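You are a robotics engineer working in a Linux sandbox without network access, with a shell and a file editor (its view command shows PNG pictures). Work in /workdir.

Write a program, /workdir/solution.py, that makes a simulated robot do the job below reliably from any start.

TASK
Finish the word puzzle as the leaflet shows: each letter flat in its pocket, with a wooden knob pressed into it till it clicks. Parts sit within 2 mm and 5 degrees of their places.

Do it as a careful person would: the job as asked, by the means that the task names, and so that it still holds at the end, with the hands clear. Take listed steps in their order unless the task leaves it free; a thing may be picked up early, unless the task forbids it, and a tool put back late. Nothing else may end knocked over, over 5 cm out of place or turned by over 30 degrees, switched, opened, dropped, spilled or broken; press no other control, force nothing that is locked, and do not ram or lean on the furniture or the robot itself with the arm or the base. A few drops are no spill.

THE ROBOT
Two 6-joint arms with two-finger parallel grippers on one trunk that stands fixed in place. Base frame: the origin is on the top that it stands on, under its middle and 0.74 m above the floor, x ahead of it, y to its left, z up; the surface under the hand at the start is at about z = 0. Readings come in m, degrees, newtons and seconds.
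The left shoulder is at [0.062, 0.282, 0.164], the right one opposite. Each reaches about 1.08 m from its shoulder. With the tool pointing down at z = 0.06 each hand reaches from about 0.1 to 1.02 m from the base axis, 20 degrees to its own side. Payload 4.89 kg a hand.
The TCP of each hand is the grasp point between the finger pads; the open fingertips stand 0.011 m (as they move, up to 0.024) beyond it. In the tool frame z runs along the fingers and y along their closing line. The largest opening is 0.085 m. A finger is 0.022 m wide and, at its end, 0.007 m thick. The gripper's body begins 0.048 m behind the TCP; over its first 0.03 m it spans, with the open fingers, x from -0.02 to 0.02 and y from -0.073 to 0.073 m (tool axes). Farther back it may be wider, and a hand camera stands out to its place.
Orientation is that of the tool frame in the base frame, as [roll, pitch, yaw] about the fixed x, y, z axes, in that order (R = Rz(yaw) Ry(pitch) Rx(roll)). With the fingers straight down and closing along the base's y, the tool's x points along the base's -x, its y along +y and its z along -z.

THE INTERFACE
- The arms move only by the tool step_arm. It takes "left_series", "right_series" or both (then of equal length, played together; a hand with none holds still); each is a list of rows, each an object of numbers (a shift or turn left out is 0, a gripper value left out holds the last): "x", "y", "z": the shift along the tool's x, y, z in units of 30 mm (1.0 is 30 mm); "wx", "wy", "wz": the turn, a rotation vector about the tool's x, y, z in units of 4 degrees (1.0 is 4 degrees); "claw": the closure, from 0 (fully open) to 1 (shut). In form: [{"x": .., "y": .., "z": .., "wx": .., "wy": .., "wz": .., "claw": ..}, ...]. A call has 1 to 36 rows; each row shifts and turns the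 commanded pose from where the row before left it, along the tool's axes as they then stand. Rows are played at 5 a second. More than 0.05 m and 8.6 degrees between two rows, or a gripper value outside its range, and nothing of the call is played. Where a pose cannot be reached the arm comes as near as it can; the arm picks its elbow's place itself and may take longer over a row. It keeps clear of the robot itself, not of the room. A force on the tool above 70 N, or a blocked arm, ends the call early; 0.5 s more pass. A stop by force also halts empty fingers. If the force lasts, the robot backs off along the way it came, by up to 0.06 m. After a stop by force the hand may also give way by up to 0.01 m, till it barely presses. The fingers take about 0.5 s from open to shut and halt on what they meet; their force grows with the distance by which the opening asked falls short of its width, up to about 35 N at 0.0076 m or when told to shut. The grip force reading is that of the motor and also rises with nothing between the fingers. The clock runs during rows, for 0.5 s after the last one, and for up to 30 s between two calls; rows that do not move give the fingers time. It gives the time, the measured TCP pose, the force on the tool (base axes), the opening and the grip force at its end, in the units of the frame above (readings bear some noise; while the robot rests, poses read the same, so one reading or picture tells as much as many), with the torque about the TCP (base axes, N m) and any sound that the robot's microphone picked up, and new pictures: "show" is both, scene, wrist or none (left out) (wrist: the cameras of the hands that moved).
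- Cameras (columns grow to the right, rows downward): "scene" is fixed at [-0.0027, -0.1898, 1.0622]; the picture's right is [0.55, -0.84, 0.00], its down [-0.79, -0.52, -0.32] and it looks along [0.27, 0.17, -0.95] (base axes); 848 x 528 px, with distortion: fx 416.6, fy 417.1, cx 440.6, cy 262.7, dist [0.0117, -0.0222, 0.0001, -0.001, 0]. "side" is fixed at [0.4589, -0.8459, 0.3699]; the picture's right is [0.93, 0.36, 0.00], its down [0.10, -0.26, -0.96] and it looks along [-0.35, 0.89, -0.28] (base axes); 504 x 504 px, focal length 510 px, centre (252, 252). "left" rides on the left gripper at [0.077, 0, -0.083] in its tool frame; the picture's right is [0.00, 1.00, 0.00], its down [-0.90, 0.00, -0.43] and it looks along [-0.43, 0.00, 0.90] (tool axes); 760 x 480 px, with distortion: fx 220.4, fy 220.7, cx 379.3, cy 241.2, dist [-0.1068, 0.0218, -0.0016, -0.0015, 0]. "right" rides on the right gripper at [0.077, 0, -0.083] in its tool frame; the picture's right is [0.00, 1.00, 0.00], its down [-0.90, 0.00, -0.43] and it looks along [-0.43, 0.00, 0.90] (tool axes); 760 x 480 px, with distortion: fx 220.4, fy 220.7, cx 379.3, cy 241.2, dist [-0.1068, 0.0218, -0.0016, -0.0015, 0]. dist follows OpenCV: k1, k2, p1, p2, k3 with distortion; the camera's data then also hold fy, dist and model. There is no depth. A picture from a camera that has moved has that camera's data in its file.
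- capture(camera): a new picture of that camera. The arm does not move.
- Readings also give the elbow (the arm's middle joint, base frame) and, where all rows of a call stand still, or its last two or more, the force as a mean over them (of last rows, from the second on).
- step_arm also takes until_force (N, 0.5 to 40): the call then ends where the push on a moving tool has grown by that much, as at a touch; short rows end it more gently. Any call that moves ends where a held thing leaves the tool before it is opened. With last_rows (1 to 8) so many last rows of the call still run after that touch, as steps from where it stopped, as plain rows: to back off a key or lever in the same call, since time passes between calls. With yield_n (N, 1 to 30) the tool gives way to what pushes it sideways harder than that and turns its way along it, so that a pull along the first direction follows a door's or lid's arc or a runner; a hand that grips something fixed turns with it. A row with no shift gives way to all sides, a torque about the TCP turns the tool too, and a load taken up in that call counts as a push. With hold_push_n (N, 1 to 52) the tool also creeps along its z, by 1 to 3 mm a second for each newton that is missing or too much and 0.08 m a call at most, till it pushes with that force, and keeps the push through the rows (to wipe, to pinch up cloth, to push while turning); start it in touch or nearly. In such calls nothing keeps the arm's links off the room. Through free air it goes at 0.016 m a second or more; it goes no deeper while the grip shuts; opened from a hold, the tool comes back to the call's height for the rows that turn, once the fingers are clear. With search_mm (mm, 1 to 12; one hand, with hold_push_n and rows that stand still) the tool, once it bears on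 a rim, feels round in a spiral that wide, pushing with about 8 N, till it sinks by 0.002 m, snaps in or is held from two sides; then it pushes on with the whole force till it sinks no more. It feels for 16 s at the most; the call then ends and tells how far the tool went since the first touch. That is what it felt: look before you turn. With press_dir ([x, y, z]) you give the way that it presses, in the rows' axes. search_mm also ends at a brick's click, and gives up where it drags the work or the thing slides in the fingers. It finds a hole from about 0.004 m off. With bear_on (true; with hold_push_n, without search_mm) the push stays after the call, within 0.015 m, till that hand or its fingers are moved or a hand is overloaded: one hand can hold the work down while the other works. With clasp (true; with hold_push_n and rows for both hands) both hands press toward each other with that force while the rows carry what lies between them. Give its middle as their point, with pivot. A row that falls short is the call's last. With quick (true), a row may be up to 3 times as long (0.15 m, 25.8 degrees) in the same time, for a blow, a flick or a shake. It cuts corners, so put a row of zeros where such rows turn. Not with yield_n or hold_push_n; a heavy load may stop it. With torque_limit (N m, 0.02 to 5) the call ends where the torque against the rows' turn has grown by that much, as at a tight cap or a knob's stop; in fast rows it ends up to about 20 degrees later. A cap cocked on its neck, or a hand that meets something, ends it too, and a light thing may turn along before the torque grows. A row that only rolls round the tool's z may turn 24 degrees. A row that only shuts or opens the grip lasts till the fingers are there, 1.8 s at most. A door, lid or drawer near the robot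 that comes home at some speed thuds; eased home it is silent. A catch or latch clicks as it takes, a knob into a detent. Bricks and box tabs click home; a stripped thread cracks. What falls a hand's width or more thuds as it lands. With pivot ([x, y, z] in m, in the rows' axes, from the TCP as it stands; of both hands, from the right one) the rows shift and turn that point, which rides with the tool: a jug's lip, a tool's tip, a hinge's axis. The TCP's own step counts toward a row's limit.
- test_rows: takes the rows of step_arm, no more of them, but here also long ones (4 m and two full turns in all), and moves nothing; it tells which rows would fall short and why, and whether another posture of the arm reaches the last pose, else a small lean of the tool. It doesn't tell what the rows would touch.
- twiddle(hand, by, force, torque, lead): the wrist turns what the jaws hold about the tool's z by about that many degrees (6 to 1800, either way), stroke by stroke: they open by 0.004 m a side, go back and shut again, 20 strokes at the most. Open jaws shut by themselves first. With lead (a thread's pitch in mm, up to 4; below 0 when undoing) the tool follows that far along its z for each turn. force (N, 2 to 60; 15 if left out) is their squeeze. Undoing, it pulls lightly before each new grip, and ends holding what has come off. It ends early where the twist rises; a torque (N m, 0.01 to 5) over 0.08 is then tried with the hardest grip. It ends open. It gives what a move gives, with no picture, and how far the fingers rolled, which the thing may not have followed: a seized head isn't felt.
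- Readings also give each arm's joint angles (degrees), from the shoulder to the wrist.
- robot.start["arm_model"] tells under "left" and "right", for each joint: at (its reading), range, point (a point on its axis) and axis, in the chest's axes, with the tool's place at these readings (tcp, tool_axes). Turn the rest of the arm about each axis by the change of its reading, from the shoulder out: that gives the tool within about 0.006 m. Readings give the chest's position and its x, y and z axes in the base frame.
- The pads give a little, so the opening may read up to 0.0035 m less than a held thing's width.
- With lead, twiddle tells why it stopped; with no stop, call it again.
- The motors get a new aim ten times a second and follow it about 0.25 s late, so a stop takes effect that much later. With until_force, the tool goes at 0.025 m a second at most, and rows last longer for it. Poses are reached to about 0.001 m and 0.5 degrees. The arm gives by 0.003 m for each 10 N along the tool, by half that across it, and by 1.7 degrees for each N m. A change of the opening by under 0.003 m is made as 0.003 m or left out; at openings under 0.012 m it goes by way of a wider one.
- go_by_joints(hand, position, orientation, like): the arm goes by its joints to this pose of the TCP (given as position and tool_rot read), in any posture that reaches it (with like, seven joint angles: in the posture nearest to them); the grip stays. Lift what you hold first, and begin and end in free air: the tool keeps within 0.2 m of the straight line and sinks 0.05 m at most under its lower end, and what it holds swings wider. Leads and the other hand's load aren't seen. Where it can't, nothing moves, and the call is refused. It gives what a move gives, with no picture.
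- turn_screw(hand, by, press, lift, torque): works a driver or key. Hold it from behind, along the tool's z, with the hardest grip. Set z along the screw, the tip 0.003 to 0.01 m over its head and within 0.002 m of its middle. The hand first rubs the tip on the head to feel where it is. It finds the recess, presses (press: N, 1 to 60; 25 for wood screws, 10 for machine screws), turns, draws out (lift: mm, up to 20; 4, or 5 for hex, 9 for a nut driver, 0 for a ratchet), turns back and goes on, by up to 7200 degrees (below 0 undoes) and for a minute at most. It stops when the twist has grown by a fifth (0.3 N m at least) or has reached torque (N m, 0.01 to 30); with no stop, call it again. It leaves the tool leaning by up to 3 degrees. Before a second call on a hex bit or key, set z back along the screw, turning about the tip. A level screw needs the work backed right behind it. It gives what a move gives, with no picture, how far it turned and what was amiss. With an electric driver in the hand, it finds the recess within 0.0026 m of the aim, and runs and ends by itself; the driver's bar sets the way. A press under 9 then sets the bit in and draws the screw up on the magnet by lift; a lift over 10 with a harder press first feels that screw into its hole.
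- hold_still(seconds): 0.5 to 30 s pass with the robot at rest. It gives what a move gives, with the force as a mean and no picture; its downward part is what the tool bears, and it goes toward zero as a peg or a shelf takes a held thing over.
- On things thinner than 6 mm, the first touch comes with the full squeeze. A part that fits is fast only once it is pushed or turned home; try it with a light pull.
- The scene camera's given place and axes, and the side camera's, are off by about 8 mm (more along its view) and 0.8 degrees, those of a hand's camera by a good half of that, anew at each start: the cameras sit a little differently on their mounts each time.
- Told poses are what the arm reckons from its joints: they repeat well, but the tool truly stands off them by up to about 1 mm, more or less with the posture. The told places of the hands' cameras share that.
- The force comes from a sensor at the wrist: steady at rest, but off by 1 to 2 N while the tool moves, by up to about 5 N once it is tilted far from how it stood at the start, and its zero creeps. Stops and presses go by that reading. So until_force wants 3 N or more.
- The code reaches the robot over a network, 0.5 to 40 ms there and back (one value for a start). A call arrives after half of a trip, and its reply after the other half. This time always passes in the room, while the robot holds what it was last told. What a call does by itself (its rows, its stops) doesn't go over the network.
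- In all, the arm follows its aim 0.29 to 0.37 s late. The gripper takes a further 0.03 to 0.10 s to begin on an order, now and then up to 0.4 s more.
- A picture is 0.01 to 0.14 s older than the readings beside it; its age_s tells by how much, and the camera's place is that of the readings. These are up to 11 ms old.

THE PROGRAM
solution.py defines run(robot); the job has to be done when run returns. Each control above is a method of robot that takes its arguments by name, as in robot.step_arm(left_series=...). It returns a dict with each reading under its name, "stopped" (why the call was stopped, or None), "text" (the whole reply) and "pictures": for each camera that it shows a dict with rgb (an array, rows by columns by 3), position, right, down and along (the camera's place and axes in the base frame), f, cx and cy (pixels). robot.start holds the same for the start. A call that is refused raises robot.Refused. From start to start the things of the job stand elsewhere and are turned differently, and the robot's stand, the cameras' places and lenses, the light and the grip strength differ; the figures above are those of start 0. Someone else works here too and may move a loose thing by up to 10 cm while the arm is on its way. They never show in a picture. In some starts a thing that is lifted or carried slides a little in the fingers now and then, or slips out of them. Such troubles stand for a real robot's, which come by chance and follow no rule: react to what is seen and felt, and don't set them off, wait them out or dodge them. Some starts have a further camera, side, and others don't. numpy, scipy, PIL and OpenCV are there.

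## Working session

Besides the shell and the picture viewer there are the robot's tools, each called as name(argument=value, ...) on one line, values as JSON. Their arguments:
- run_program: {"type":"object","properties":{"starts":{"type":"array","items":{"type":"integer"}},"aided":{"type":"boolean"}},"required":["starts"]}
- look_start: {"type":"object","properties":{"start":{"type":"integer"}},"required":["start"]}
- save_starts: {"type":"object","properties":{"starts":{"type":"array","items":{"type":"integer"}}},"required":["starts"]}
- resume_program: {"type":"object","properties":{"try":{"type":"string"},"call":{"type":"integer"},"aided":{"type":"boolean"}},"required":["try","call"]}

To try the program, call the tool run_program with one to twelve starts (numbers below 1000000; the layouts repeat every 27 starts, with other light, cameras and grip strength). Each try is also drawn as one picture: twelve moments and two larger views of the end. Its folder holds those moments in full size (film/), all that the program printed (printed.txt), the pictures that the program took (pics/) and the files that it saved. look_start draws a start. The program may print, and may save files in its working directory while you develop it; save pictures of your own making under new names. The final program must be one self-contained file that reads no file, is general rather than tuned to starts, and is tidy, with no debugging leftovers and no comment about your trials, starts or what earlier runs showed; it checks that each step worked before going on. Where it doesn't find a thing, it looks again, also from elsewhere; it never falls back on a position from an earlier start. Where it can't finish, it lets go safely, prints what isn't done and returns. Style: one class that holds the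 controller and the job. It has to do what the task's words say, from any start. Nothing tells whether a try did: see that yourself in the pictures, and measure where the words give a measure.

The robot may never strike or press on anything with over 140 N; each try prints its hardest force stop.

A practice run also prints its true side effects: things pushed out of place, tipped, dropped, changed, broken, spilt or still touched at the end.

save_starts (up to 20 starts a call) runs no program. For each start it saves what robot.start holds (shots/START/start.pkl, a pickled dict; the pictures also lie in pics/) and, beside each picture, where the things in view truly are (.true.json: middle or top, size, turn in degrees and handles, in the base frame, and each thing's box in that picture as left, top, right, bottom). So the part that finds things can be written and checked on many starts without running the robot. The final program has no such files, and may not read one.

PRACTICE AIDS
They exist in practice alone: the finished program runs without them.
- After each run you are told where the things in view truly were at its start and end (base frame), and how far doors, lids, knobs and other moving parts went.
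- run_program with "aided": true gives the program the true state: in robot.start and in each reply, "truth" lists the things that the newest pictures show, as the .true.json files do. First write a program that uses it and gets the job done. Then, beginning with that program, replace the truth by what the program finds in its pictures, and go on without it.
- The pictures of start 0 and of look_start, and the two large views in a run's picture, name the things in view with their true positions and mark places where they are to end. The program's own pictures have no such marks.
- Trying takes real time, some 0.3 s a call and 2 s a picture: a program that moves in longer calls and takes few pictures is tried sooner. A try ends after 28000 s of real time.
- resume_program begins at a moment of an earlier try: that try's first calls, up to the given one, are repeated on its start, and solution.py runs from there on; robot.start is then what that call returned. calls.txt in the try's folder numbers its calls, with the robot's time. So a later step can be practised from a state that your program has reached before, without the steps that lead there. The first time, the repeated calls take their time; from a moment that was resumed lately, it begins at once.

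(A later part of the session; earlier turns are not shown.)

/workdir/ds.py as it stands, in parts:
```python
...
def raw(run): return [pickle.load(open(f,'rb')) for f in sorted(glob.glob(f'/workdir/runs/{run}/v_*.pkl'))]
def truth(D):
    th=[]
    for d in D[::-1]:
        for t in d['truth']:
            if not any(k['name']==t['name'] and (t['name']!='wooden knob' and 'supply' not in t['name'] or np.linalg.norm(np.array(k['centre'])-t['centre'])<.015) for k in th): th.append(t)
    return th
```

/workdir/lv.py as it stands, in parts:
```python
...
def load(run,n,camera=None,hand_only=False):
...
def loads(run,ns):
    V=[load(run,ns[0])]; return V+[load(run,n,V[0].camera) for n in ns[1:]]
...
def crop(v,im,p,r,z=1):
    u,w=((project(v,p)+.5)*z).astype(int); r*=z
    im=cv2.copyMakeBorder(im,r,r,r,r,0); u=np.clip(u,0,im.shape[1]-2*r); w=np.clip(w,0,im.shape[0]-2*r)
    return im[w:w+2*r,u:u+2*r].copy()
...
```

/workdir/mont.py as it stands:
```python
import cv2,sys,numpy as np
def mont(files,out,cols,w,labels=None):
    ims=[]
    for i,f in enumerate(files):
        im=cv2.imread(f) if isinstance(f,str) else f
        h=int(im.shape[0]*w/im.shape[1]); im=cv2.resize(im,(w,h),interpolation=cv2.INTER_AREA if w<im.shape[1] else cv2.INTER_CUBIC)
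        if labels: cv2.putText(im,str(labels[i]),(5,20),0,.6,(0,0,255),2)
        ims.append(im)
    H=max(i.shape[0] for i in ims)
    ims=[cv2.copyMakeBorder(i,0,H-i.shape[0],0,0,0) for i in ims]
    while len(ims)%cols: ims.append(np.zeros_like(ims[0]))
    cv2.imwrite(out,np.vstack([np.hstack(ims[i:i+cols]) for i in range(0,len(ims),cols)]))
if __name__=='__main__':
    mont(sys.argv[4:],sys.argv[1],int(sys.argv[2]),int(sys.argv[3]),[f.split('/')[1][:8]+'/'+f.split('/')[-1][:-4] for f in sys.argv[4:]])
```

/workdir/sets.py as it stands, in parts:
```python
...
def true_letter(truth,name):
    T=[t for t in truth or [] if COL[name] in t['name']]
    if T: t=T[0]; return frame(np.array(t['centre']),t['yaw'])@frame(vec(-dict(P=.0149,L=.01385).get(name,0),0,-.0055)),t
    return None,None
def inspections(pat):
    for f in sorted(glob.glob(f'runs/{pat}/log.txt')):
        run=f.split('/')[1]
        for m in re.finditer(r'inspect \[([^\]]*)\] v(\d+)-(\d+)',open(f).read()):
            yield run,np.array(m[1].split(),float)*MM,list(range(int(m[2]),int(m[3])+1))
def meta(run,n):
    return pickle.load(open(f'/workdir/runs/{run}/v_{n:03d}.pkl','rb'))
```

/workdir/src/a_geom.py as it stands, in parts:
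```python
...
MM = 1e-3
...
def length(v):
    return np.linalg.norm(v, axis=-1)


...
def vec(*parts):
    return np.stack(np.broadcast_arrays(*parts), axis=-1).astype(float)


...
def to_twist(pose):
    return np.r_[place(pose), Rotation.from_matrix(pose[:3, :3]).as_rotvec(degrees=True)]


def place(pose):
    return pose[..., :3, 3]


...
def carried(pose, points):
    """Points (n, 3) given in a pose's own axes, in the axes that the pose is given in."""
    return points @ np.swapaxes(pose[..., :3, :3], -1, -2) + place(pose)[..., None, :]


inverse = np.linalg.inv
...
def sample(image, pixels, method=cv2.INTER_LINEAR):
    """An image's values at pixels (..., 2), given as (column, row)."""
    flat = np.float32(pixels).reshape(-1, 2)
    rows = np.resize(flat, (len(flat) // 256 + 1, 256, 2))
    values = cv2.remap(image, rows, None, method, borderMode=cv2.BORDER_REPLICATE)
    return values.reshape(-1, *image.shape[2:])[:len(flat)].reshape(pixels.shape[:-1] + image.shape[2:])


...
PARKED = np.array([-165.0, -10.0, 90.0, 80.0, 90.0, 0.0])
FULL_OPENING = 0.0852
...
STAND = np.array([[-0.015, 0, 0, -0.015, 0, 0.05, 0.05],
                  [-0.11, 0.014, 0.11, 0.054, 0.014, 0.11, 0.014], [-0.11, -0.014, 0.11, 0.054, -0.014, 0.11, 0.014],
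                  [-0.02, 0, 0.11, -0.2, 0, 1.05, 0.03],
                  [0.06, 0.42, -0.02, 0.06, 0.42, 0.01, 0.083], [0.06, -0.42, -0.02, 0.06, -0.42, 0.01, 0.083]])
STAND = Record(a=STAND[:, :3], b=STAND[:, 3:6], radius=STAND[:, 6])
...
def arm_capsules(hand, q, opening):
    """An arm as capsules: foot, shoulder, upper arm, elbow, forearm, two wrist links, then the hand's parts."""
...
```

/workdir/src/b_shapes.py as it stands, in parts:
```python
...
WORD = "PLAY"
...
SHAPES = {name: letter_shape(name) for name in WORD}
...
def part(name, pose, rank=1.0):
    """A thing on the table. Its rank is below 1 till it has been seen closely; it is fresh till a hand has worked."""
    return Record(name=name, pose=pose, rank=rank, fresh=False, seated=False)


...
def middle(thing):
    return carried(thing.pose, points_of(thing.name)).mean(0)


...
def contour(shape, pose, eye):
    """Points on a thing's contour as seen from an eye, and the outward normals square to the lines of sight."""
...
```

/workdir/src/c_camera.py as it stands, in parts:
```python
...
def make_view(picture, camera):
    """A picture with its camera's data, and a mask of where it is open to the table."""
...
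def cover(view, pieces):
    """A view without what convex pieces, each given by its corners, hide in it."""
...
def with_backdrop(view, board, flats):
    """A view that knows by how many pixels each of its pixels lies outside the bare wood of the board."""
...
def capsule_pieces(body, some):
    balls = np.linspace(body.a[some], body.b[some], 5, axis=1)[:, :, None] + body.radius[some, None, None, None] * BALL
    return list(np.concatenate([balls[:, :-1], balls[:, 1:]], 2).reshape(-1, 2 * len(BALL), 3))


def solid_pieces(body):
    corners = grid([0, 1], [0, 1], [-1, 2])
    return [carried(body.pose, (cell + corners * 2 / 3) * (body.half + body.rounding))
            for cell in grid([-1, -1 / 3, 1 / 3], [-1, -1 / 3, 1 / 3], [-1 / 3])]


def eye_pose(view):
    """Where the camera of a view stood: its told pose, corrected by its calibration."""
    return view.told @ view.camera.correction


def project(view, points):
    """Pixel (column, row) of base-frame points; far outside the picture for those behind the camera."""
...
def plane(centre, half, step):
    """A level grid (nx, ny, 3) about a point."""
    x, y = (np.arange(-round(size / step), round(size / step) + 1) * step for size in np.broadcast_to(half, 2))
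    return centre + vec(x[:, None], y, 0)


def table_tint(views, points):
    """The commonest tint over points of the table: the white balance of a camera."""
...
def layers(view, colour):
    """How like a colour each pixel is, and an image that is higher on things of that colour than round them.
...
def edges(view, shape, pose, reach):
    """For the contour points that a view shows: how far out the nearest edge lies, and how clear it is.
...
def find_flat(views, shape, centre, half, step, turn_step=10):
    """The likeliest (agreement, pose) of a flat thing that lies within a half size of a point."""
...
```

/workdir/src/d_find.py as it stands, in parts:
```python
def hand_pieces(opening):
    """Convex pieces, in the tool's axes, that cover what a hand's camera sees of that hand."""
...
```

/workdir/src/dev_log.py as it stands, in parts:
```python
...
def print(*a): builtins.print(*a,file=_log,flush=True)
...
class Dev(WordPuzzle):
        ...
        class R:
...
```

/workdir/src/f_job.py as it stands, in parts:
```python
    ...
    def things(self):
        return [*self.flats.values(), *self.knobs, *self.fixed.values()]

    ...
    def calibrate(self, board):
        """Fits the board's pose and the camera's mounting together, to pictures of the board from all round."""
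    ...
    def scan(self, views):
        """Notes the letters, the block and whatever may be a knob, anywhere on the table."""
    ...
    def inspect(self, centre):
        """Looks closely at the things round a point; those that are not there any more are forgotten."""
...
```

```bash
cd /workdir && cat src/dev_log.py lg.sh lv.py sets.py reg.py xp.py; ls runs
```

```text
import pickle,builtins,time,traceback,sys
_log=open('log.txt','w')
def print(*a): builtins.print(*a,file=_log,flush=True)
np.set_printoptions(precision=1,suppress=True,linewidth=200)
COL=dict(P='red l',L='yellow l',A='green l',Y='blue l',knob='wooden knob',block='block')
def _d(name,pose): return f"{name}({place(pose)[0]*1e3:.1f},{place(pose)[1]*1e3:.1f},{place(pose)[2]*1e3:.1f} y{yaw(pose):.1f} d{dip_of(pose):.1f}"+(f" r{np.degrees(np.arcsin(pose[2,1])):.1f})" if name!='knob' else ')')
_agreement=agreement
class Dev(WordPuzzle):
    n=0; truth=None; depth=0
    def err(self,name,pose):
        if not self.truth: return ''
        c=carried(pose,np.array([[dict(P=.0149,L=.01385,knob=.009).get(name,0),0,0 if name=='knob' else .0055]]))[0]
        T=[t for t in self.truth if COL[name] in t['name'] and (name=='block' or 'block' not in t['name'])]
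        if not T: return '[no truth]'
        t=min(T,key=lambda t:length(c-t['centre']))
        return f"[err {(c-t['centre'])*1e3} tyaw {t['yaw']} tilt {t['tilt']}]"
    def picture(self):
        cap=self.robot.capture; box={}
        class R:
            def capture(s,**k): box['o']=cap(**k); return box['o']
        rob,self.robot=self.robot,R()
        try: v=super().picture()
        finally: self.robot=rob
        o=box['o']; self.truth=o.get('truth') or None
        pic=dict(o['pictures'][self.hand]); pic['rgb']=cv2.imencode('.png',pic['rgb'])[1]
        pickle.dump(dict(pic=pic,tool=self.tool(),w=self.width(),hand=self.hand,tag=sys._getframe(1).f_code.co_name,truth=self.truth,q=self.joints(),camera=self.camera,cameras=self.cameras,flats=self.flats,knobs=self.knobs,fixed=self.fixed,furniture=self.furniture,held=self.held),open(f'v_{self.n:03d}.pkl','wb')); self.n+=1
        return v
    def send(self,rows,**k):
        r=super().send(rows,**k); st=r['stopped'] or ''
        if st or r.get('heard') or 'hold_push_n' in k:
            print('    send',*[f'{a}={b}' for a,b in k.items() if a!='press_dir'],'|','touch' if 'as much as was asked' in st else st[:90],'|',r.get('heard') or '',place(self.tool())*1e3,'w%.1f'%(self.width()*1e3),np.array(r.get(self.hand+'_mean force',r[self.hand+'_wrist_force'])))
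        return r
    def roll_clear(self,knob,tool,stroke):
        print('ROLL',_d('knob',knob.pose),stroke*1e3,f'v{self.n}'); super().roll_clear(knob,tool,stroke)
    def play(self,path,*a,**k):
        r=super().play(path,*a,**k)
        if not r and not self.readings['stopped']: print('    ASTRAY',to_twist(inverse(path[-1])@self.tool())*[1e3,1e3,1e3,1,1,1],self.joints())
        return r
    def travel(self,goal):
        r=super().travel(goal)
        if not r: print('    travel failed',goal)
        return r
    def calibrate(self,board):
        v=super().calibrate(board); b=self.camera.board
        print('calibrate',self.hand,len(v),b is not None and _d('B',b),to_twist(self.camera.correction)*[1e3,1e3,1e3,1,1,1]); return v
    def scan(self,views):
        super().scan(views)
        print('scan',len(views),*[_d(t.name,t.pose) for t in self.flats.values()],*[f"k{middle(k)*1e3}{k.rank:.2f}" for k in self.knobs],'furn',*[place(b.pose)*100 for b in self.furniture])
    def inspect(self,c):
        n=self.n; old=list(self.knobs); super().inspect(c)
        print(f"inspect {c*1e3} v{n}-{self.n-1} t{self.readings['time_s']}")
        for t in self.things():
            if t.fresh or (t.name=='knob' and not any(t is o for o in old) and not any(t is o for o in self.fixed.values())): print('   ',_d(t.name,t.pose),'seated' if getattr(t,'seated',0) else '',self.err(t.name,t.pose))
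    def take(self,thing,grip):
        print('take',self.hand,_d(thing.name,thing.pose),f"az{yaw(grip.tool):.0f} lean{-dip_of(grip.tool):.0f} w{grip.width*1e3:.1f} open{grip.opening*1e3:.1f} cost{grip.cost:.1f} v{self.n}")
        super().take(thing,grip); print('    holds w%.1f'%(self.width()*1e3),to_twist(inverse(grip.held)@self.held.pose)*[1e3,1e3,1e3,1,1,1])
    def lower(self,goal):
        r=super().lower(goal); print('    lower short %.1f'%(r*1e3),sys._getframe(1).f_code.co_name); return r
    def look_in_hand(self):
        p=self.held.pose
        try: return super().look_in_hand()
        finally: print(f'    in hand v{self.n-1} w{self.width()*1e3:.1f}',to_twist(inverse(p)@self.held.pose)*[1e3,1e3,1e3,1,1,1],_d(self.held.thing.name,self.held.thing.pose),self.err(self.held.thing.name,self.held.thing.pose))
    def aim_home(self,goal):
        b=self.camera.board; t=super().aim_home(goal); print('    board',to_twist(inverse(b)@self.camera.board)[[0,1,5]]*[1e3,1e3,1],f"az{yaw(t):.0f} lean{-dip_of(t):.0f}",place(t)*1e3); return t
    def press(self,knob,letter):
        print('press',letter.name); super().press(knob,letter); print('PRESSED',letter.name,self.clicked,self.readings['time_s'])
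    def resume(self):
        self.recover() if self.held else 0; self.setbacks=0; self.survey=self.rise=lambda *a:0; t=self.travel; self.travel=lambda g:0; tt=self.take_turn
        def take_turn(h): self.hand=_S['hand']; del self.rise,self.travel,self.take_turn
        self.take_turn=take_turn; self.work()
def agreement(views,shape,pose):
    a=_agreement(views,shape,pose); f=sys._getframe(1).f_code.co_name
    if f in('come_down_to','look_in_hand','calibrate','look_over'): builtins.print(f' <{f[:4]} {a:.2f}>',file=_log,end='')
    return a
def run(robot):
    c=Dev(robot); t=time.process_time()
    try: c.run()
    except Exception: print(traceback.format_exc()); builtins.print('CRASH',traceback.format_exc()[-300:])
    builtins.print('done',''.join(c.fixed),'t',c.readings['time_s'],'pics',c.n,'cpu %.0f'%(time.process_time()-t))
#!/bin/bash
# brief log: lg.sh RUN
grep -v -e "| touch |" -e "seated \[err" -e "^    holds" -e "^    board" /workdir/runs/$1/log.txt | sed -e 's/tyaw [-0-9.]* //' -e 's/stopped in row [0-9]* (\(right\|left\) hand): //' -e 's/; the commanded pose[^|]*//' -e 's/  */ /g' | uniq | cut -c1-${2:-170}
# view saved pictures of a dev run: lv.py RUN n [n..]
import sys,pickle,cv2,numpy as np
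src=''.join(open(f'/workdir/src/{p}.py').read() for p in ('a_geom','b_shapes','c_camera','d_find','d_grips','e_motion','f_job'))
exec(compile(src,'src','exec'))
from mont import mont
np.set_printoptions(precision=2,suppress=True,linewidth=200)
def load(run,n,camera=None,hand_only=False):
    d=pickle.load(open(f'/workdir/runs/{run}/v_{n:03d}.pkl','rb'))
    if d['pic']['rgb'].ndim<3: d['pic']['rgb']=cv2.imdecode(d['pic']['rgb'],1)
    v=make_view(d['pic'],camera or d['camera'])
    pieces=[carried(d['tool'],p) for p in hand_pieces(d['w'])]
    if not hand_only:
        pieces+=capsule_pieces(STAND,np.s_[:])+capsule_pieces(arm_capsules(d['hand'],d['q'],FULL_OPENING),np.s_[:5])+capsule_pieces(arm_capsules(OTHER[d['hand']],PARKED,FULL_OPENING),np.s_[:5])
        pieces+=[carried(k.pose,1.15*KNOB_POINTS) for k in d['fixed'].values()]+[p for b in d['furniture'] if b.half[1]<.9 for p in solid_pieces(b)]
    v=cover(v,pieces); v.d=d
    return v
def loads(run,ns):
    V=[load(run,ns[0])]; return V+[load(run,n,V[0].camera) for n in ns[1:]]
def draw(v,items,z=1):
    im=v.d['pic']['rgb'][...,::-1].copy()
    if z!=1: im=cv2.resize(im,None,fx=z,fy=z,interpolation=cv2.INTER_CUBIC)
    for sh,pose in items:
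        for u in project(v,contour(SHAPES[sh] if isinstance(sh,str) else sh,pose,place(eye_pose(v)))[0]):
            cv2.circle(im,tuple(np.round((u+.5)*z-.5).astype(int)),0 if z<3 else 1,(255,0,255),-1)
    return im
def crop(v,im,p,r,z=1):
    u,w=((project(v,p)+.5)*z).astype(int); r*=z
    im=cv2.copyMakeBorder(im,r,r,r,r,0); u=np.clip(u,0,im.shape[1]-2*r); w=np.clip(w,0,im.shape[0]-2*r)
    return im[w:w+2*r,u:u+2*r].copy()
if __name__=='__main__':
    run=sys.argv[1]; ns=[int(a) for a in sys.argv[2:] if ',' not in a]; at=[np.array(eval(a))*1e-3 for a in sys.argv[2:] if ',' in a]
    V=loads(run,ns)
    if at:
        r=int(at[0][3]*1e3) if len(at[0])>3 else 80
        mont([crop(v,draw(v,[],3),at[0][:3],r,3) for v in V],'v/a.png',min(len(V),4),350,ns)
    else: mont([draw(v,[]) for v in V],'v/a.png',min(len(V),2),640,ns)
from lv import *
import re,glob
COL=dict(P='red l',L='yellow l',A='green l',Y='blue l')
def true_letter(truth,name):
    T=[t for t in truth or [] if COL[name] in t['name']]
    if T: t=T[0]; return frame(np.array(t['centre']),t['yaw'])@frame(vec(-dict(P=.0149,L=.01385).get(name,0),0,-.0055)),t
    return None,None
def inspections(pat):
    for f in sorted(glob.glob(f'runs/{pat}/log.txt')):
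        run=f.split('/')[1]
        for m in re.finditer(r'inspect \[([^\]]*)\] v(\d+)-(\d+)',open(f).read()):
            yield run,np.array(m[1].split(),float)*MM,list(range(int(m[2]),int(m[3])+1))
def meta(run,n):
    return pickle.load(open(f'/workdir/runs/{run}/v_{n:03d}.pkl','rb'))
# offline regression of scan/inspect on stored views
from sets import *
import time,os
class Off(WordPuzzle):
    def __init__(s,cam):
        s.hand='right'; s.cameras={'right':cam}; s.flats={}; s.knobs=[]; s.fixed={}; s.furniture=[]
    def close_views(s,c): return s.V
import lv
G=lv.__dict__
_fk=G['fit_knob']; _fs=G['fit_standing_knob']; LOG=[]
def fk(*a): r=_fk(*a); LOG.append(('k',)+r); return r
def fs(*a): r=_fs(*a); LOG.append(('s',)+r); return r
G['fit_knob']=fk; G['fit_standing_knob']=fs
def judge(tag,truth,c,o):
    K=[t for t in truth if t['name']=='wooden knob' or t['name'].endswith('knob')]
    out=[]
    for kind,sc,p in LOG:
        m=carried(p,vec([9*MM],0,0))[0]; t=min(K,key=lambda t:length(m-t['centre']),default=None)
        e=length(m-t['centre'])*1e3 if t else 99
        if e<5: 
            if sc<.7 or e>2.8: out.append(f"{kind}T {sc:.2f} e{e:.1f} z{t['centre'][2]*1e3:.0f} r{length((m-c)[:2])*1e3:.0f}")
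        elif sc>.38: out.append(f"{kind}F {sc:.2f} e{e:.0f} {(m*1e3).round()}")
    for t in K:
        if length((t['centre']-c)[:2])<.035 and not any(length(middle(k)-t['centre'])<.006 for k in o.knobs+list(o.fixed.values())): out.append(f"MISSED {t['centre']}")
    for n,f in o.flats.items():
        if n in WORD and f.fresh:
            tp,t=true_letter(truth,n)
            if t is None: continue
            e=length(middle(f)-middle(part(n,tp)))*1e3
            if e>2.8 or f.seated!=(abs(t['centre'][2]-.011)<.0006) or abs(dip_of(f.pose))>1: out.append(f"{n} e{e:.1f} seated {f.seated} z{t['centre'][2]} tilt{t['tilt']}")
    if out: print(tag,*out,sep=' | ')
    LOG.clear()
def old(run):
    from ds import raw,truth
    D=raw(run); cal=pickle.load(open('cal.pkl','rb'))
    if run not in cal: return
    cam=Record(correction=cal[run][0],board=cal[run][1],white=None); o=Off(cam)
    def view(d,furn=[]):
        v=make_view(d['pic'],cam); v=cover(v,[carried(d['tool'],p) for p in hand_pieces(d['w'])]+capsule_pieces(STAND,np.s_[:])+capsule_pieces(arm_capsules(d['hand'],d['q'],FULL_OPENING),np.s_[:5])+capsule_pieces(arm_capsules('left',PARKED,FULL_OPENING),np.s_[:5])+[p for b in furn for p in solid_pieces(b)]); return v
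    V=[view(d) for d in D[:8]]; cam.white=table_tint(V[:3],plane(vec(.25,.1,0),(.25,.4),.005))
    o.furniture=find_furniture(V[:3],cam.board); o.scan([view(d,o.furniture) for d in D[:8]]); T=truth(D[:8])
    e=[length(middle(o.flats[n])-middle(part(n,true_letter(T,n)[0])))*1e3 if n in o.flats and true_letter(T,n)[1] else 999 for n in WORD]
    K=[t['centre'] for t in T if t['name']=='wooden knob']
    print(run,'scan',np.round(e),'leads T',[round(float(max([k.rank for k in o.knobs if length((middle(k)-c)[:2])<.02],default=0)),2) for c in K],'F',[round(float(k.rank),2) for k in o.knobs if all(length((middle(k)-c)[:2])>.02 for c in K)])
    for i in range(8,len(D)-1,2):
        if D[i]['tag']!=D[i+1]['tag']: continue
        o.V=[view(d,o.furniture) for d in D[i:i+2]]; c=np.array(D[i]['tag'][1])
        for t in o.things(): t.fresh=False
        o.inspect(c); judge(f'{run} {i}',truth(D[i:i+2]),c,o)
def new(run,c,ns):
    V=loads(run,ns); d=V[-1].d; o=Off(V[0].camera); o.V=V
    for k in('flats','knobs','fixed','furniture'): setattr(o,k,d[k])
    for t in o.things(): t.fresh=False
    T=[t for v in V for t in v.d['truth'] or []]
    o.inspect(c); judge(f'{run} {ns[0]}',T,c,o)
if __name__=='__main__':
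    for a in sys.argv[1:]:
        if a[:3] in('011','012'):
            for r in sorted(glob.glob('runs/'+a)): old(r.split('/')[1])
        else:
            for run,c,ns in inspections(a):
                if ns: new(run,c,ns)
# xp.py RUN N [expfile]: build a solution that restores the state saved with picture N (resume at the call printed)
import sys,pickle,base64,zlib,subprocess
run,n=sys.argv[1],int(sys.argv[2])
d=pickle.load(open(f'runs/{run}/v_{n:03d}.pkl','rb')); d.pop('pic')
caps=[l.split()[0] for l in open(f'runs/{run}/calls.txt') if 'capture' in l]
first=min(int(f[2:5]) for f in __import__('os').listdir(f'runs/{run}') if f.startswith('v_'))
ns=len([f for f in __import__('os').listdir(f'runs/{run}') if f.startswith('v_')])
subprocess.run(['./mk.sh','dev_log'],check=True)
s=open('solution.py').read()+f'''
import base64,zlib
_S=pickle.loads(zlib.decompress(base64.b64decode({base64.b64encode(zlib.compress(pickle.dumps(d)))!r})))
def restore(robot):
    c=Dev(robot); d=_S; c.hand=d['hand']; c.cameras.update(d.get('cameras',{{}})); c.cameras[c.hand]=d['camera']; c.n={n}+1
    for k in ('flats','knobs','fixed','furniture','held'): setattr(c,k,d[k])
    c.opening[c.hand]=0.0 if c.held else d['w']
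    if c.held: c.load=carried(c.held.pose,points_of(c.held.thing.name))
    return c
def run(robot):
    c=restore(robot); t=time.process_time()
    try: experiment(c)
    except Exception: print(traceback.format_exc()); builtins.print('CRASH',traceback.format_exc()[-300:])
    builtins.print('done',''.join(c.fixed),'t',c.readings['time_s'],'pics',c.n)
'''+(open(sys.argv[3]).read() if len(sys.argv)>3 else 'def experiment(c): c.resume()\n')
open('solution.py','w').write(s); print('resume at call',caps[n-first+len(caps)-ns])
002_start1
004_start1
005_start1
006_start1
007_start1
008_start1
009_start1
010_start9
011_start0
011_start11
011_start18
011_start8
012_start13
012_start14
012_start17
012_start19
012_start21
012_start22
012_start23
012_start26
012_start5
012_start57
012_start7
012_start9
013_start1
013_start10
013_start11
013_start13
013_start16
013_start17
013_start20
013_start21
013_start24
013_start30
013_start4
013_start8
014_start2
014_start3
015_start0
015_start1
015_start11
015_start2
015_start26
015_start3
016_start1
017_start1
018_start1
019_start2
```

```bash
cd /workdir && cat > u10.py <<'EOF'
# survey regression on 013/015 datasets
from sets import *
import time
class Off(WordPuzzle):
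    def __init__(s,cam):
        s.hand='right'; s.cameras={'right':cam}; s.flats={}; s.knobs=[]; s.fixed={}; s.furniture=[]
for r in sorted(glob.glob('runs/'+sys.argv[1])):
    run=r.split('/')[1]
    if not glob.glob(r+'/v_011.pkl'): continue
    d=meta(run,11); cam=d['camera']
    V=[load(run,n,cam) for n in range(11)]
    for v in V: v.d['furniture']=d['furniture']
    pieces=[p for b in d['furniture'] for p in solid_pieces(b)]
    o=Off(cam); o.furniture=d['furniture']; t=time.time()
    o.scan([cover(v,pieces) for v in V]); T={}
    T=[t for v in V for t in v.d['truth'] or []]
    e=[length(middle(o.flats[n])-middle(part(n,true_letter(T,n)[0])))*1e3 if n in o.flats and true_letter(T,n)[1] else 999 for n in WORD]
    K=np.unique(np.round([t['centre'] for t in T if t['name']=='wooden knob'],3),axis=0)
    print(run,'scan',np.round(e),'block' in o.flats,'leads T',[round(float(max([k.rank for k in o.knobs if length((middle(k)-c)[:2])<.02],default=0)),2) for c in K],'F',[round(float(k.rank),2) for k in o.knobs if all(length((middle(k)-c)[:2])>.02 for c in K)],'%.0fs'%(time.time()-t))
EOF
python u10.py '015*'; ls runs/013_start1 | head -30
```

```text
015_start0 scan [1. 3. 1. 1.] True leads T [0.53, 0.56, 0.52, 0.41] F [] 3s
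015_start1 scan [1. 1. 1. 1.] True leads T [0.49, 0.55, 0.53, 0.48] F [0.29] 3s
015_start11 scan [1. 2. 1. 1.] True leads T [0.5, 0.41, 0.49, 0.52] F [0.35, 0.22] 3s
015_start2 scan [2. 1. 1. 3.] True leads T [0.59, 0.52, 0.46, 0.51] F [0.22] 3s
015_start26 scan [1. 2. 3. 1.] True leads T [0.48, 0.44, 0.48, 0.46] F [] 3s
015_start3 scan [1. 3. 2. 1.] True leads T [0.49, 0.46, 0.48, 0.49] F [] 3s
calls.txt
film
film.png
log.txt
pics
printed.txt
solution.py
v_000.pkl
v_001.pkl
v_002.pkl
v_003.pkl
v_004.pkl
v_005.pkl
```

```bash
cd /workdir && python u10.py '013*'; python u10.py '014*'
```

```text
014_start2 scan [2. 1. 1. 3.] True leads T [0.59, 0.52, 0.46, 0.51] F [0.23] 3s
014_start3 scan [1. 3. 2. 1.] True leads T [0.49, 0.47, 0.48, 0.49] F [] 3s
```

```bash
cd /workdir && ls runs/013_start1 | wc -l; cat runs/013_start1/log.txt | head -20; cat src/dev_collect2.py; python - <<'EOF'
import pickle,glob
for r in sorted(glob.glob('runs/013*')):
    fs=sorted(glob.glob(r+'/v_*.pkl')); print(r,len(fs),[pickle.load(open(f,'rb')).get('tag') for f in fs[:0]])
EOF
```

```text
13
True
[ 22.83805962 -22.69771622 110.84770663  77.06648207  85.37140864
  22.38873028] True
[49.69650039  6.96866155 86.35450285 85.49468884 80.87670868 49.07094301] True
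[61.2020543  40.21357091 39.32839389 73.69563997 79.50218697 60.66450249] True
[ 62.61891125  40.94488442  33.44018361  89.25551949 116.35832913
  59.11819344] True
[ 48.99268885   8.23632867  79.40168684 108.38627921 112.16733831
  44.88493601] True
[ 24.36678544 -23.59016146 111.22642818 115.37711967 101.90492044
  21.4171655 ] True

import pickle,builtins
_log=open('log.txt','w')
def print(*a): builtins.print(*a,file=_log,flush=True)
class Collect(WordPuzzle):
    n=0
    def picture(self):
        o=self.robot.capture(camera=self.hand)
        pickle.dump(dict(pic=o['pictures'][self.hand],tool=self.tool(),w=self.width(),hand=self.hand,tag=self.tag,truth=o['truth'],q=self.joints()),open(f'v_{self.n:03d}.pkl','wb')); self.n+=1
        self.truth=o['truth']
        return make_view(o['pictures'][self.hand],self.cameras[self.hand])
def run(robot):
    c=Collect(robot)
    c.furniture=[solid(frame(np.array([.7,0,0])),[.3,1,.28])]
    for hand in ('right','left'):
        c.hand=hand; c.rise(.33)
        if hand=='right': print(c.travel(DRAWN_IN))
    c.take_turn('right')
    c.tag='survey'
    for x,y,z,az,lean in ((.2,-.17,.41,180,12),(.2,.08,.41,180,12),(.2,.31,.41,180,12),(.3,.31,.44,180,-30),(.33,.08,.46,180,-30),(.3,-.17,.44,180,-30)):
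        T=tool_frame(np.array([x,y,z]),az,lean)@frame(-CAMERA); q=joints_for('right',T)
        print(q,c.travel(q)); c.picture()
runs/013_start1 6 []
runs/013_start10 6 []
runs/013_start11 6 []
runs/013_start13 6 []
runs/013_start16 6 []
runs/013_start17 6 []
runs/013_start20 6 []
runs/013_start21 6 []
runs/013_start24 6 []
runs/013_start30 6 []
runs/013_start4 6 []
runs/013_start8 6 []
```

```bash
cd /workdir && cat ds.py | head -40; cat > u11.py <<'EOF'
# recalibrate old datasets with the present code and collect knob candidates
from sets import *
from ds import raw,truth
import lv,time
G=lv.__dict__
class Off(WordPuzzle):
    def __init__(s,cam):
        s.hand='right'; s.cameras={'right':cam}; s.flats={}; s.knobs=[]; s.fixed={}; s.furniture=[]
    def close_views(s,*a): return []
    def look_at(s,*a): return s.Q.pop(0) if s.Q else None
def view(d,cam,furn=[]):
    v=make_view(d['pic'],cam); v=cover(v,[carried(d['tool'],p) for p in hand_pieces(d['w'])]+capsule_pieces(STAND,np.s_[:])+capsule_pieces(arm_capsules(d['hand'],d['q'],FULL_OPENING),np.s_[:5])+capsule_pieces(arm_capsules('left',PARKED,FULL_OPENING),np.s_[:5])+[p for b in furn for p in solid_pieces(b)]); v.d=d; return v
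if __name__=='__main__':
  out={}; cal=pickle.load(open('cal.pkl','rb'))
  for r in sorted(glob.glob('runs/01[12]*')):
    run=r.split('/')[1]; D=raw(run)
    if run not in cal: print(run,'no cal'); continue
    cam=Record(correction=np.eye(4),board=None,white=None); o=Off(cam)
    V=[view(d,cam) for d in D[:8]]; cam.white=table_tint(V[:3],plane(vec(.25,.1,0),(.25,.4),.005))
    o.Q=V[3:8]; b0=find_flat(V[:3],SHAPES['board'],vec(.25,.1,0),(.3,.45),4*MM,6)[1]; o.calibrate(b0)
    if cam.board is None: print(run,'fail'); continue
    print(run,to_twist(inverse(cal[run][1])@cam.board)*[1e3,1e3,1e3,1,1,1],to_twist(inverse(cal[run][0])@cam.correction)*[1e3,1e3,1e3,1,1,1])
    out[run]=cam
  pickle.dump(out,open('cal2.pkl','wb'))
EOF
python u11.py
```

```text
import pickle,glob,numpy as np,cv2
RUNS=sorted(r.split('/')[-1] for r in glob.glob('/workdir/runs/01[12]_*'))
def raw(run): return [pickle.load(open(f,'rb')) for f in sorted(glob.glob(f'/workdir/runs/{run}/v_*.pkl'))]
def truth(D):
    th=[]
    for d in D[::-1]:
        for t in d['truth']:
            if not any(k['name']==t['name'] and (t['name']!='wooden knob' and 'supply' not in t['name'] or np.linalg.norm(np.array(k['centre'])-t['centre'])<.015) for k in th): th.append(t)
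    return th
011_start0 [-0.  0.  0.  0. -0.  0.] [ 0.  0.  0.  0. -0. -0.]
011_start11 [ 0.  0.  0.  0.  0. -0.] [ 0.  0.  0.  0. -0. -0.]
011_start18 [-0.  0. -0.  0. -0.  0.] [ 0. -0.  0.  0. -0. -0.]
011_start8 [-0.  0. -0.  0. -0.  0.] [ 0.  0.  0.  0. -0. -0.]
012_start13 [ 0.  0. -0.  0. -0. -0.] [-0. -0.  0.  0.  0. -0.]
012_start14 [ 0.  0. -0.  0.  0.  0.] [-0.01  0.   -0.    0.    0.    0.  ]
012_start17 [ 0.  0.  0.  0.  0. -0.] [ 0.  0.  0.  0. -0.  0.]
012_start19 [-0.  0.  0.  0. -0. -0.] [ 0.  0.  0.  0. -0.  0.]
012_start21 [-0.  0. -0.  0. -0. -0.] [ 0.  0.  0.  0. -0. -0.]
012_start22 [-0.  0. -0.  0.  0.  0.] [ 0.  0.  0.  0. -0.  0.]
012_start23 [ 0.  0. -0.  0.  0. -0.] [ 0. -0.  0.  0. -0. -0.]
012_start26 [-0.  0. -0.  0. -0. -0.] [ 0.  0.  0.  0. -0. -0.]
012_start5 [ 0.  0. -0.  0. -0. -0.] [ 0.  0.  0.  0. -0. -0.]
012_start57 [ 0.  0.  0.  0. -0.  0.] [ 0.  0.  0.  0. -0. -0.]
012_start7 [-0.  0. -0.  0. -0. -0.] [-0.  0.  0.  0. -0.  0.]
012_start9 [-0.  0. -0.  0. -0.  0.] [ 0.  0.  0.  0. -0. -0.]
```

```bash
cd /workdir && export OMP_NUM_THREADS=1 && (python reg.py '011*' '012_start1*' > r1.txt 2>&1 &  python reg.py '012_start[2579]*' > r2.txt 2>&1; wait); grep -h scan r1.txt r2.txt; grep -h -e MISSED -e seated r1.txt r2.txt | cut -c1-200
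```

```text
011_start0 scan [2. 3. 1. 1.] leads T [0.52, 0.52, 0.46, 0.55] F [0.43, 0.4, 0.24]
011_start11 scan [  1.   2.   1. 999.] leads T [0.0, 0.42, 0.0, 0.48] F [0.44, 0.42, 0.38, 0.37, 0.36, 0.36, 0.35]
011_start18 scan [2. 2. 2. 3.] leads T [0.5, 0.46, 0.58, 0.48] F [0.42, 0.34, 0.33, 0.32]
011_start8 scan [2. 3. 2. 2.] leads T [0.6, 0.52, 0.53, 0.49] F [0.45, 0.4, 0.36, 0.36, 0.35]
012_start13 scan [999.   3. 999. 999.] leads T [0.67, 0.44, 0.0, 0.48] F [0.38, 0.34, 0.33, 0.32, 0.32, 0.3, 0.3]
012_start14 scan [1. 2. 2. 1.] leads T [0.42, 0.53, 0.45, 0.5] F [0.32, 0.29, 0.26, 0.24]
012_start17 scan [3. 3. 1. 4.] leads T [0.48, 0.42, 0.45, 0.52] F [0.39, 0.37, 0.34, 0.34, 0.34]
012_start19 scan [1. 1. 1. 1.] leads T [0.47, 0.59, 0.47, 0.43] F [0.43, 0.36, 0.34, 0.34, 0.34]
012_start21 scan [2. 1. 1. 1.] leads T [0.51, 0.55, 0.61, 0.48] F [0.45, 0.43, 0.41, 0.4, 0.38, 0.38]
012_start22 scan [1. 2. 1. 2.] leads T [0.49, 0.0, 0.45, 0.51] F [0.47, 0.46, 0.4, 0.38, 0.37, 0.33, 0.31]
012_start23 scan [2. 3. 1. 1.] leads T [0.47, 0.48, 0.46, 0.48] F [0.42, 0.39, 0.35, 0.34, 0.33, 0.3]
012_start26 scan [  1.   2.   2. 999.] leads T [0.45, 0.5, 0.51, 0.46] F [0.44, 0.44, 0.43, 0.42, 0.41, 0.39]
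012_start5 scan [  1.   2.   2. 999.] leads T [0.54, 0.49, 0.53, 0.58] F [0.52, 0.45, 0.45, 0.43, 0.41, 0.39]
012_start57 scan [1. 2. 2. 1.] leads T [0.0, 0.49, 0.0, 0.0] F [0.51, 0.43, 0.41, 0.37, 0.36, 0.35, 0.35, 0.34]
012_start7 scan [999. 999. 999.   2.] leads T [0.59, 0.42, 0.53, 0.0] F [0.39, 0.35, 0.32, 0.31, 0.28]
012_start9 scan [  1.   1.   1. 999.] leads T [0.65, 0.42, 0.4, 0.41] F [0.38, 0.34, 0.34, 0.32, 0.31, 0.3]
011_start11 12 | MISSED [0.29, 0.033, 0.006]
011_start11 18 | MISSED [0.305, 0.23, 0.006]
012_start13 8 | kF 0.84 e13 [ 272. -109.    6.] | MISSED [0.263, -0.119, 0.006]
012_start13 20 | MISSED [0.378, 0.294, 0.007]
012_start22 16 | MISSED [0.391, 0.087, 0.006]
012_start5 14 | kF 0.71 e9 [208. 127.  18.] | kF 0.44 e87 [135.  69.  23.] | kF 0.48 e71 [132. 106.  24.] | kF 0.44 e69 [130. 126.  24.] | kF 0.47 e73 [129. 145.  24.] | MISSED [0.199, 0.128, 0.018]
012_start57 14 | MISSED [0.408, 0.036, 0.006]
012_start57 20 | kF 0.72 e10 [330. 224.   7.] | kF 0.82 e48 [375. 153.   7.] | MISSED [0.331, 0.214, 0.006]
```

```bash
cd /workdir && cat > u12.py <<'EOF'
# collect knob candidates (true/false) with their views -> cands_*.pkl ; usage u12.py part
from u11 import *
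_fk=G['fit_knob']; LOG=[]
def fk(views,solids,spot): r=_fk(views,solids,spot); LOG.append(r); return r
G['fit_knob']=fk
class Off2(Off):
    def close_views(s,*a): return s.V
def cases(part_):
    cal=pickle.load(open('cal2.pkl','rb'))
    for i,(run,cam) in enumerate(cal.items()):
        if i%2!=part_: continue
        D=raw(run); o=Off2(cam); o.scan([view(d,cam) for d in D[:8]]); o.knobs=[]
        for i in range(8,len(D)-1,2):
            if D[i]['tag']!=D[i+1]['tag']: continue
            o.V=[view(d,cam) for d in D[i:i+2]]
            for t in o.things(): t.fresh=False
            yield (run,[i,i+1]),o,np.array(D[i]['tag'][1]),truth(D[i:i+2])
    for i,(run,c,ns) in enumerate(inspections('015*')):
        if i%2!=part_ or not ns: continue
        V=loads(run,ns); d=V[-1].d; o=Off2(V[0].camera); o.V=V
        for k in('flats','knobs','fixed','furniture'): setattr(o,k,d[k])
        for t in o.things(): t.fresh=False
        yield (run,ns),o,c,[t for v in V for t in v.d['truth'] or []]
if __name__=='__main__':
    out=[]
    for key,o,c,T in cases(int(sys.argv[1])):
        LOG.clear(); o.inspect(c); K=[t for t in T if t['name'].endswith('knob')]
        out.append(dict(key=key,c=c,K=K,cands=list(LOG),flats=pickle.loads(pickle.dumps(o.flats)),fixed=o.fixed,camera=pickle.loads(pickle.dumps(o.camera)),knobs=list(o.knobs)))
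    pickle.dump(out,open(f'cands_{sys.argv[1]}.pkl','wb'))
EOF
export OMP_NUM_THREADS=1; time (python u12.py 0 & python u12.py 1; wait)
```

```text
real	3m12.941s
user	6m6.713s
sys	0m2.979s
```

```bash
cd /workdir && cat > u13.py <<'EOF'
from u11 import *
def casesets():
    C=pickle.load(open('cands_0.pkl','rb'))+pickle.load(open('cands_1.pkl','rb')); R={}
    for e in C:
        run,ns=e['key']
        if run[:3] in('011','012'):
            if run not in R: R={run:raw(run)}
            V=[view(R[run][i],e['camera']) for i in ns]
        else: V=[load(run,n,e['camera']) for n in ns]
        yield e,[with_backdrop(v,e['camera'].board,e['flats'].values()) for v in V]
def label(e,p):
    m=carried(p,vec([9*MM],0,0))[0]; t=min(e['K'],key=lambda t:length(m-t['centre']),default=None)
    return (length(m-t['centre'])*1e3 if t else 99),m,t
if __name__=='__main__':
    C=pickle.load(open('cands_0.pkl','rb'))+pickle.load(open('cands_1.pkl','rb'))
    F=[];T=[]
    for e in C:
        for sc,p in e['cands']:
            err,m,t=label(e,p); r=length((m-e['c'])[:2])*1e3
            if err<4.5: T.append((sc,m[2]*1e3,r,err))
            elif sc>.5: F.append((sc,m[2]*1e3,r,err)); print(e['key'],'F %.2f z%.0f r%.0f err%.0f'%F[-1],(m*1e3).round()) if r<45 or sc>.66 else 0
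        for t in e['K']:
            if length((t['centre']-e['c'])[:2])<.035 and not any(length(middle(k)-t['centre'])<.006 for k in e['knobs']+list(e['fixed'].values())): print(e['key'],'MISSED',t['centre'])
    T=np.array(T);F=np.array(F)
    print(len(C),len(T),len(F)); print('true low',T[T[:,0]<.75].round(2).tolist())
EOF
python u13.py
```

```text
('011_start0', [18, 19]) F 0.74 z18 r77 err78 [169. 200.  18.]
('012_start5', [12, 13]) F 0.68 z17 r69 err70 [112. 147.  17.]
('015_start0', [44, 45, 46]) F 0.56 z18 r5 err52 [229. 125.  18.]
('015_start1', [57, 58, 59]) F 0.52 z18 r4 err19 [266. 245.  18.]
('015_start1', [57, 58, 59]) F 0.53 z18 r33 err27 [278. 279.  18.]
('015_start1', [86, 87, 88]) F 0.57 z6 r40 err322 [593. 459.   6.]
('015_start11', [19, 20, 21]) F 0.54 z18 r40 err41 [266. 233.  18.]
('015_start11', [35, 36, 37]) F 0.58 z18 r29 err50 [226. 176.  18.]
('015_start2', [154, 155, 156]) F 0.94 z7 r74 err393 [590. 277.   7.]
('015_start3', [37, 38, 39]) F 0.80 z19 r18 err5 [215. 193.  19.]
('012_start19', [12, 13]) F 0.65 z18 r17 err17 [293. -24.  18.]
('012_start19', [12, 13]) MISSED [0.279, -0.015, 0.018]
('012_start19', [18, 19]) F 0.74 z18 r64 err65 [317. 218.  18.]
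('012_start22', [14, 15]) F 0.67 z18 r73 err73 [176. -78.  18.]
('012_start22', [14, 15]) F 0.80 z21 r95 err95 [166. -10.  21.]
('015_start0', [31, 32, 33]) F 0.76 z18 r6 err7 [257.  34.  18.]
('015_start0', [40, 41, 42]) F 0.57 z18 r34 err53 [234. 126.  18.]
('015_start0', [54, 55, 56]) F 0.54 z18 r16 err87 [218.  87.  18.]
('015_start1', [53, 54, 55]) F 0.53 z18 r31 err34 [284. 279.  18.]
('015_start1', [106, 107, 108]) F 0.58 z18 r28 err64 [299. 120.  18.]
267 153 47
true low [[0.75, 17.79, 0.86, 0.89], [0.74, 17.9, 1.98, 1.98]]
```

```bash
cd /workdir && cat > u14.py <<'EOF'
from u13 import *
def prof(view,pose,reach=1.5*MM):
    shape=SHAPES['knob']; eye = place(eye_pose(view)); points, normals = contour(shape, pose, eye)
    pixel = length(points - eye) / view.focal[0]; spacing = np.maximum(reach, 1.5 * pixel)[:, None] / 8
    steps = np.arange(-30, 31); across = points[:, None] + (spacing * steps)[..., None] * normals[:, None]
    pixels = project(view, across); like,field=layers(view,'wood')
    return dict(field=sample(field,pixels,cv2.INTER_CUBIC),light=sample(view.light,pixels,cv2.INTER_CUBIC),gap=sample(view.backdrop,pixels),open=sample(view.open,pixels),pixel=pixel,spacing=spacing,
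      like=sample(like,project(view,points-normals*2.2*MM)),local=carried(inverse(pose),points))
out=[]
for e,V in casesets():
    for sc,p in e['cands']:
        err,m,t=label(e,p)
        if sc>.4: out.append(dict(key=e['key'],sc=sc,pose=p,err=err,m=m,r=length((m-e['c'])[:2])*1e3,P=[prof(v,p) for v in V]))
pickle.dump(out,open('prof.pkl','wb'))
EOF
time python u14.py; cat > u15.py <<'EOF'
from lv import *
O=pickle.load(open('prof.pkl','rb'))
def score(o,soft=20,power=1,hp=0,mode='mean',shareexp=0,blur=1.2,signed=False):
    S=[];W=[]
    for P in o['P']:
        f=P['field']; sp=P['spacing']; pixel=P['pixel']
        slope=(f[:, :-4] + f[:, 1:-3] - f[:, 3:-1] - f[:, 4:]) / (6 * sp); gap=P['gap']
        inward, gap = (gap[:, :-4] - gap[:, 4:]) * pixel[:, None] > 1.2 * sp, gap[:, 2:-2]
        usable=(np.abs(gap)>3.3)|inward
        slope=cv2.GaussianBlur(slope*usable,(1,9),blur)
        if hp: slope=slope-hp*(gap<-3.3)*(np.roll(slope,12,1)+np.roll(slope,-12,1))/2
        slope=np.maximum(np.where((gap<-3.3)&(not signed),np.abs(slope),slope*usable),0)
        clear=slope**power/(slope**power+soft**power); c=28
        shown=(P['open'][:,27:34].min(1)>.9)&usable[:,c]; sh=shown.mean()
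        if sh>.18: S.append((clear[shown,c-2:c+3].max(1)*P['like'][shown]).mean()*min(sh/.6,1)**shareexp); W.append(sh/pixel.mean()**3)
    return np.average(S,weights=W) if S else 0
def test(**k):
    T=sorted(score(o,**k) for o in O if o['err']<3.5 and o['m'][2]>.012); F=sorted((score(o,**k) for o in O if o['err']>20 and o['m'][2]>.012),reverse=True)
    T2=sorted(score(o,**k) for o in O if o['err']<3.5 and o['m'][2]<.012)
    print(k,'T',len(T),np.round(T[:6],2),'F',len(F),np.round(F[:8],2),'table',np.round(T2[:2],2))
if __name__=='__main__':
  test(); test(power=2,soft=30); test(power=2,soft=45); test(power=2,soft=30,shareexp=.5);test(power=2,soft=30,shareexp=1); test(power=2,soft=30,hp=1); test(power=2,soft=30,hp=1,shareexp=1); test(power=2,soft=30,signed=True,shareexp=1); test(power=2,soft=30,blur=2.5,shareexp=1); test(power=3,soft=30,shareexp=1)
EOF
python u15.py
```

```text
{} T 29 [0.74 0.75 0.75 0.75 0.77 0.84] F 87 [0.89 0.75 0.74 0.68 0.68 0.67 0.65 0.64] table [0.84 0.89]
{'power': 2, 'soft': 30} T 29 [0.75 0.77 0.78 0.79 0.82 0.88] F 87 [0.91 0.76 0.75 0.7  0.69 0.65 0.64 0.62] table [0.86 0.91]
{'power': 2, 'soft': 45} T 29 [0.63 0.65 0.66 0.67 0.73 0.8 ] F 87 [0.89 0.69 0.67 0.65 0.6  0.59 0.57 0.57] table [0.86 0.91]
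{'power': 2, 'soft': 30, 'shareexp': 0.5} T 29 [0.7  0.75 0.77 0.78 0.79 0.82] F 87 [0.63 0.61 0.58 0.58 0.55 0.52 0.52 0.51] table [0.85 0.86]
{'power': 2, 'soft': 30, 'shareexp': 1} T 29 [0.51 0.75 0.77 0.78 0.79 0.82] F 87 [0.61 0.58 0.53 0.49 0.49 0.48 0.47 0.47] table [0.73 0.86]
{'power': 2, 'soft': 30, 'hp': 1} T 29 [0.72 0.72 0.74 0.74 0.8  0.86] F 87 [0.94 0.8  0.75 0.74 0.74 0.69 0.67 0.64] table [0.86 0.91]
{'power': 2, 'soft': 30, 'hp': 1, 'shareexp': 1} T 29 [0.51 0.72 0.72 0.74 0.74 0.8 ] F 87 [0.61 0.59 0.56 0.55 0.55 0.54 0.53 0.52] table [0.73 0.86]
{'power': 2, 'soft': 30, 'signed': True, 'shareexp': 1} T 29 [0.3  0.39 0.48 0.49 0.51 0.53] F 87 [0.55 0.48 0.48 0.47 0.46 0.46 0.46 0.45] table [0.73 0.86]
{'power': 2, 'soft': 30, 'blur': 2.5, 'shareexp': 1} T 29 [0.51 0.72 0.73 0.75 0.75 0.82] F 87 [0.63 0.63 0.56 0.56 0.55 0.54 0.52 0.51] table [0.73 0.87]
{'power': 3, 'soft': 30, 'shareexp': 1} T 29 [0.51 0.79 0.82 0.83 0.84 0.87] F 87 [0.61 0.59 0.54 0.51 0.48 0.48 0.48 0.47] table [0.73 0.86]
real	0m16.457s
user	0m16.327s
sys	0m0.403s
```

```bash
cd /workdir && cat > u16.py <<'EOF'
from u13 import *
from u15 import score,O
k=dict(power=3,soft=30,shareexp=.5)
F=sorted((o for o in O if o['err']>20 and o['m'][2]>.012),key=lambda o:-score(o,**k))[:12]
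ims=[];tags=[]
C=pickle.load(open('cands_0.pkl','rb'))+pickle.load(open('cands_1.pkl','rb'))
for o in F:
    e=[e for e in C if e['key']==o['key']][0]; run,ns=e['key']
    V=[view(raw(run)[i],e['camera']) for i in ns] if run[:3] in('011','012') else [load(run,n,e['camera']) for n in ns]
    V=[with_backdrop(v,e['camera'].board,e['flats'].values()) for v in V]
    E=[edges(v,SHAPES['knob'],o['pose'],1.5*MM) for v in V]
    j=np.argmax([s.share/s.pixel.mean()**3 if s.share>.18 else 0 for s in E]); v=V[j]; s=E[j]
    im=cv2.resize(v.d['pic']['rgb'][...,::-1].copy(),None,fx=4,fy=4,interpolation=cv2.INTER_CUBIC)
    for u,c in zip(project(v,s.points),s.support): cv2.circle(im,tuple(np.round((u+.5)*4-.5).astype(int)),1,(0,0,255) if c>.6 else (255,0,0),-1)
    ims.append(crop(v,im,o['m'],35,4)); tags.append(f"{score(o,**k):.2f} {run[-2:]} r{o['r']:.0f} "+' '.join(f'{s.share:.1f}' for s in E))
mont(ims,'v/a.png',4,280,tags)
EOF
python u16.py
```

```text
(no output)
```

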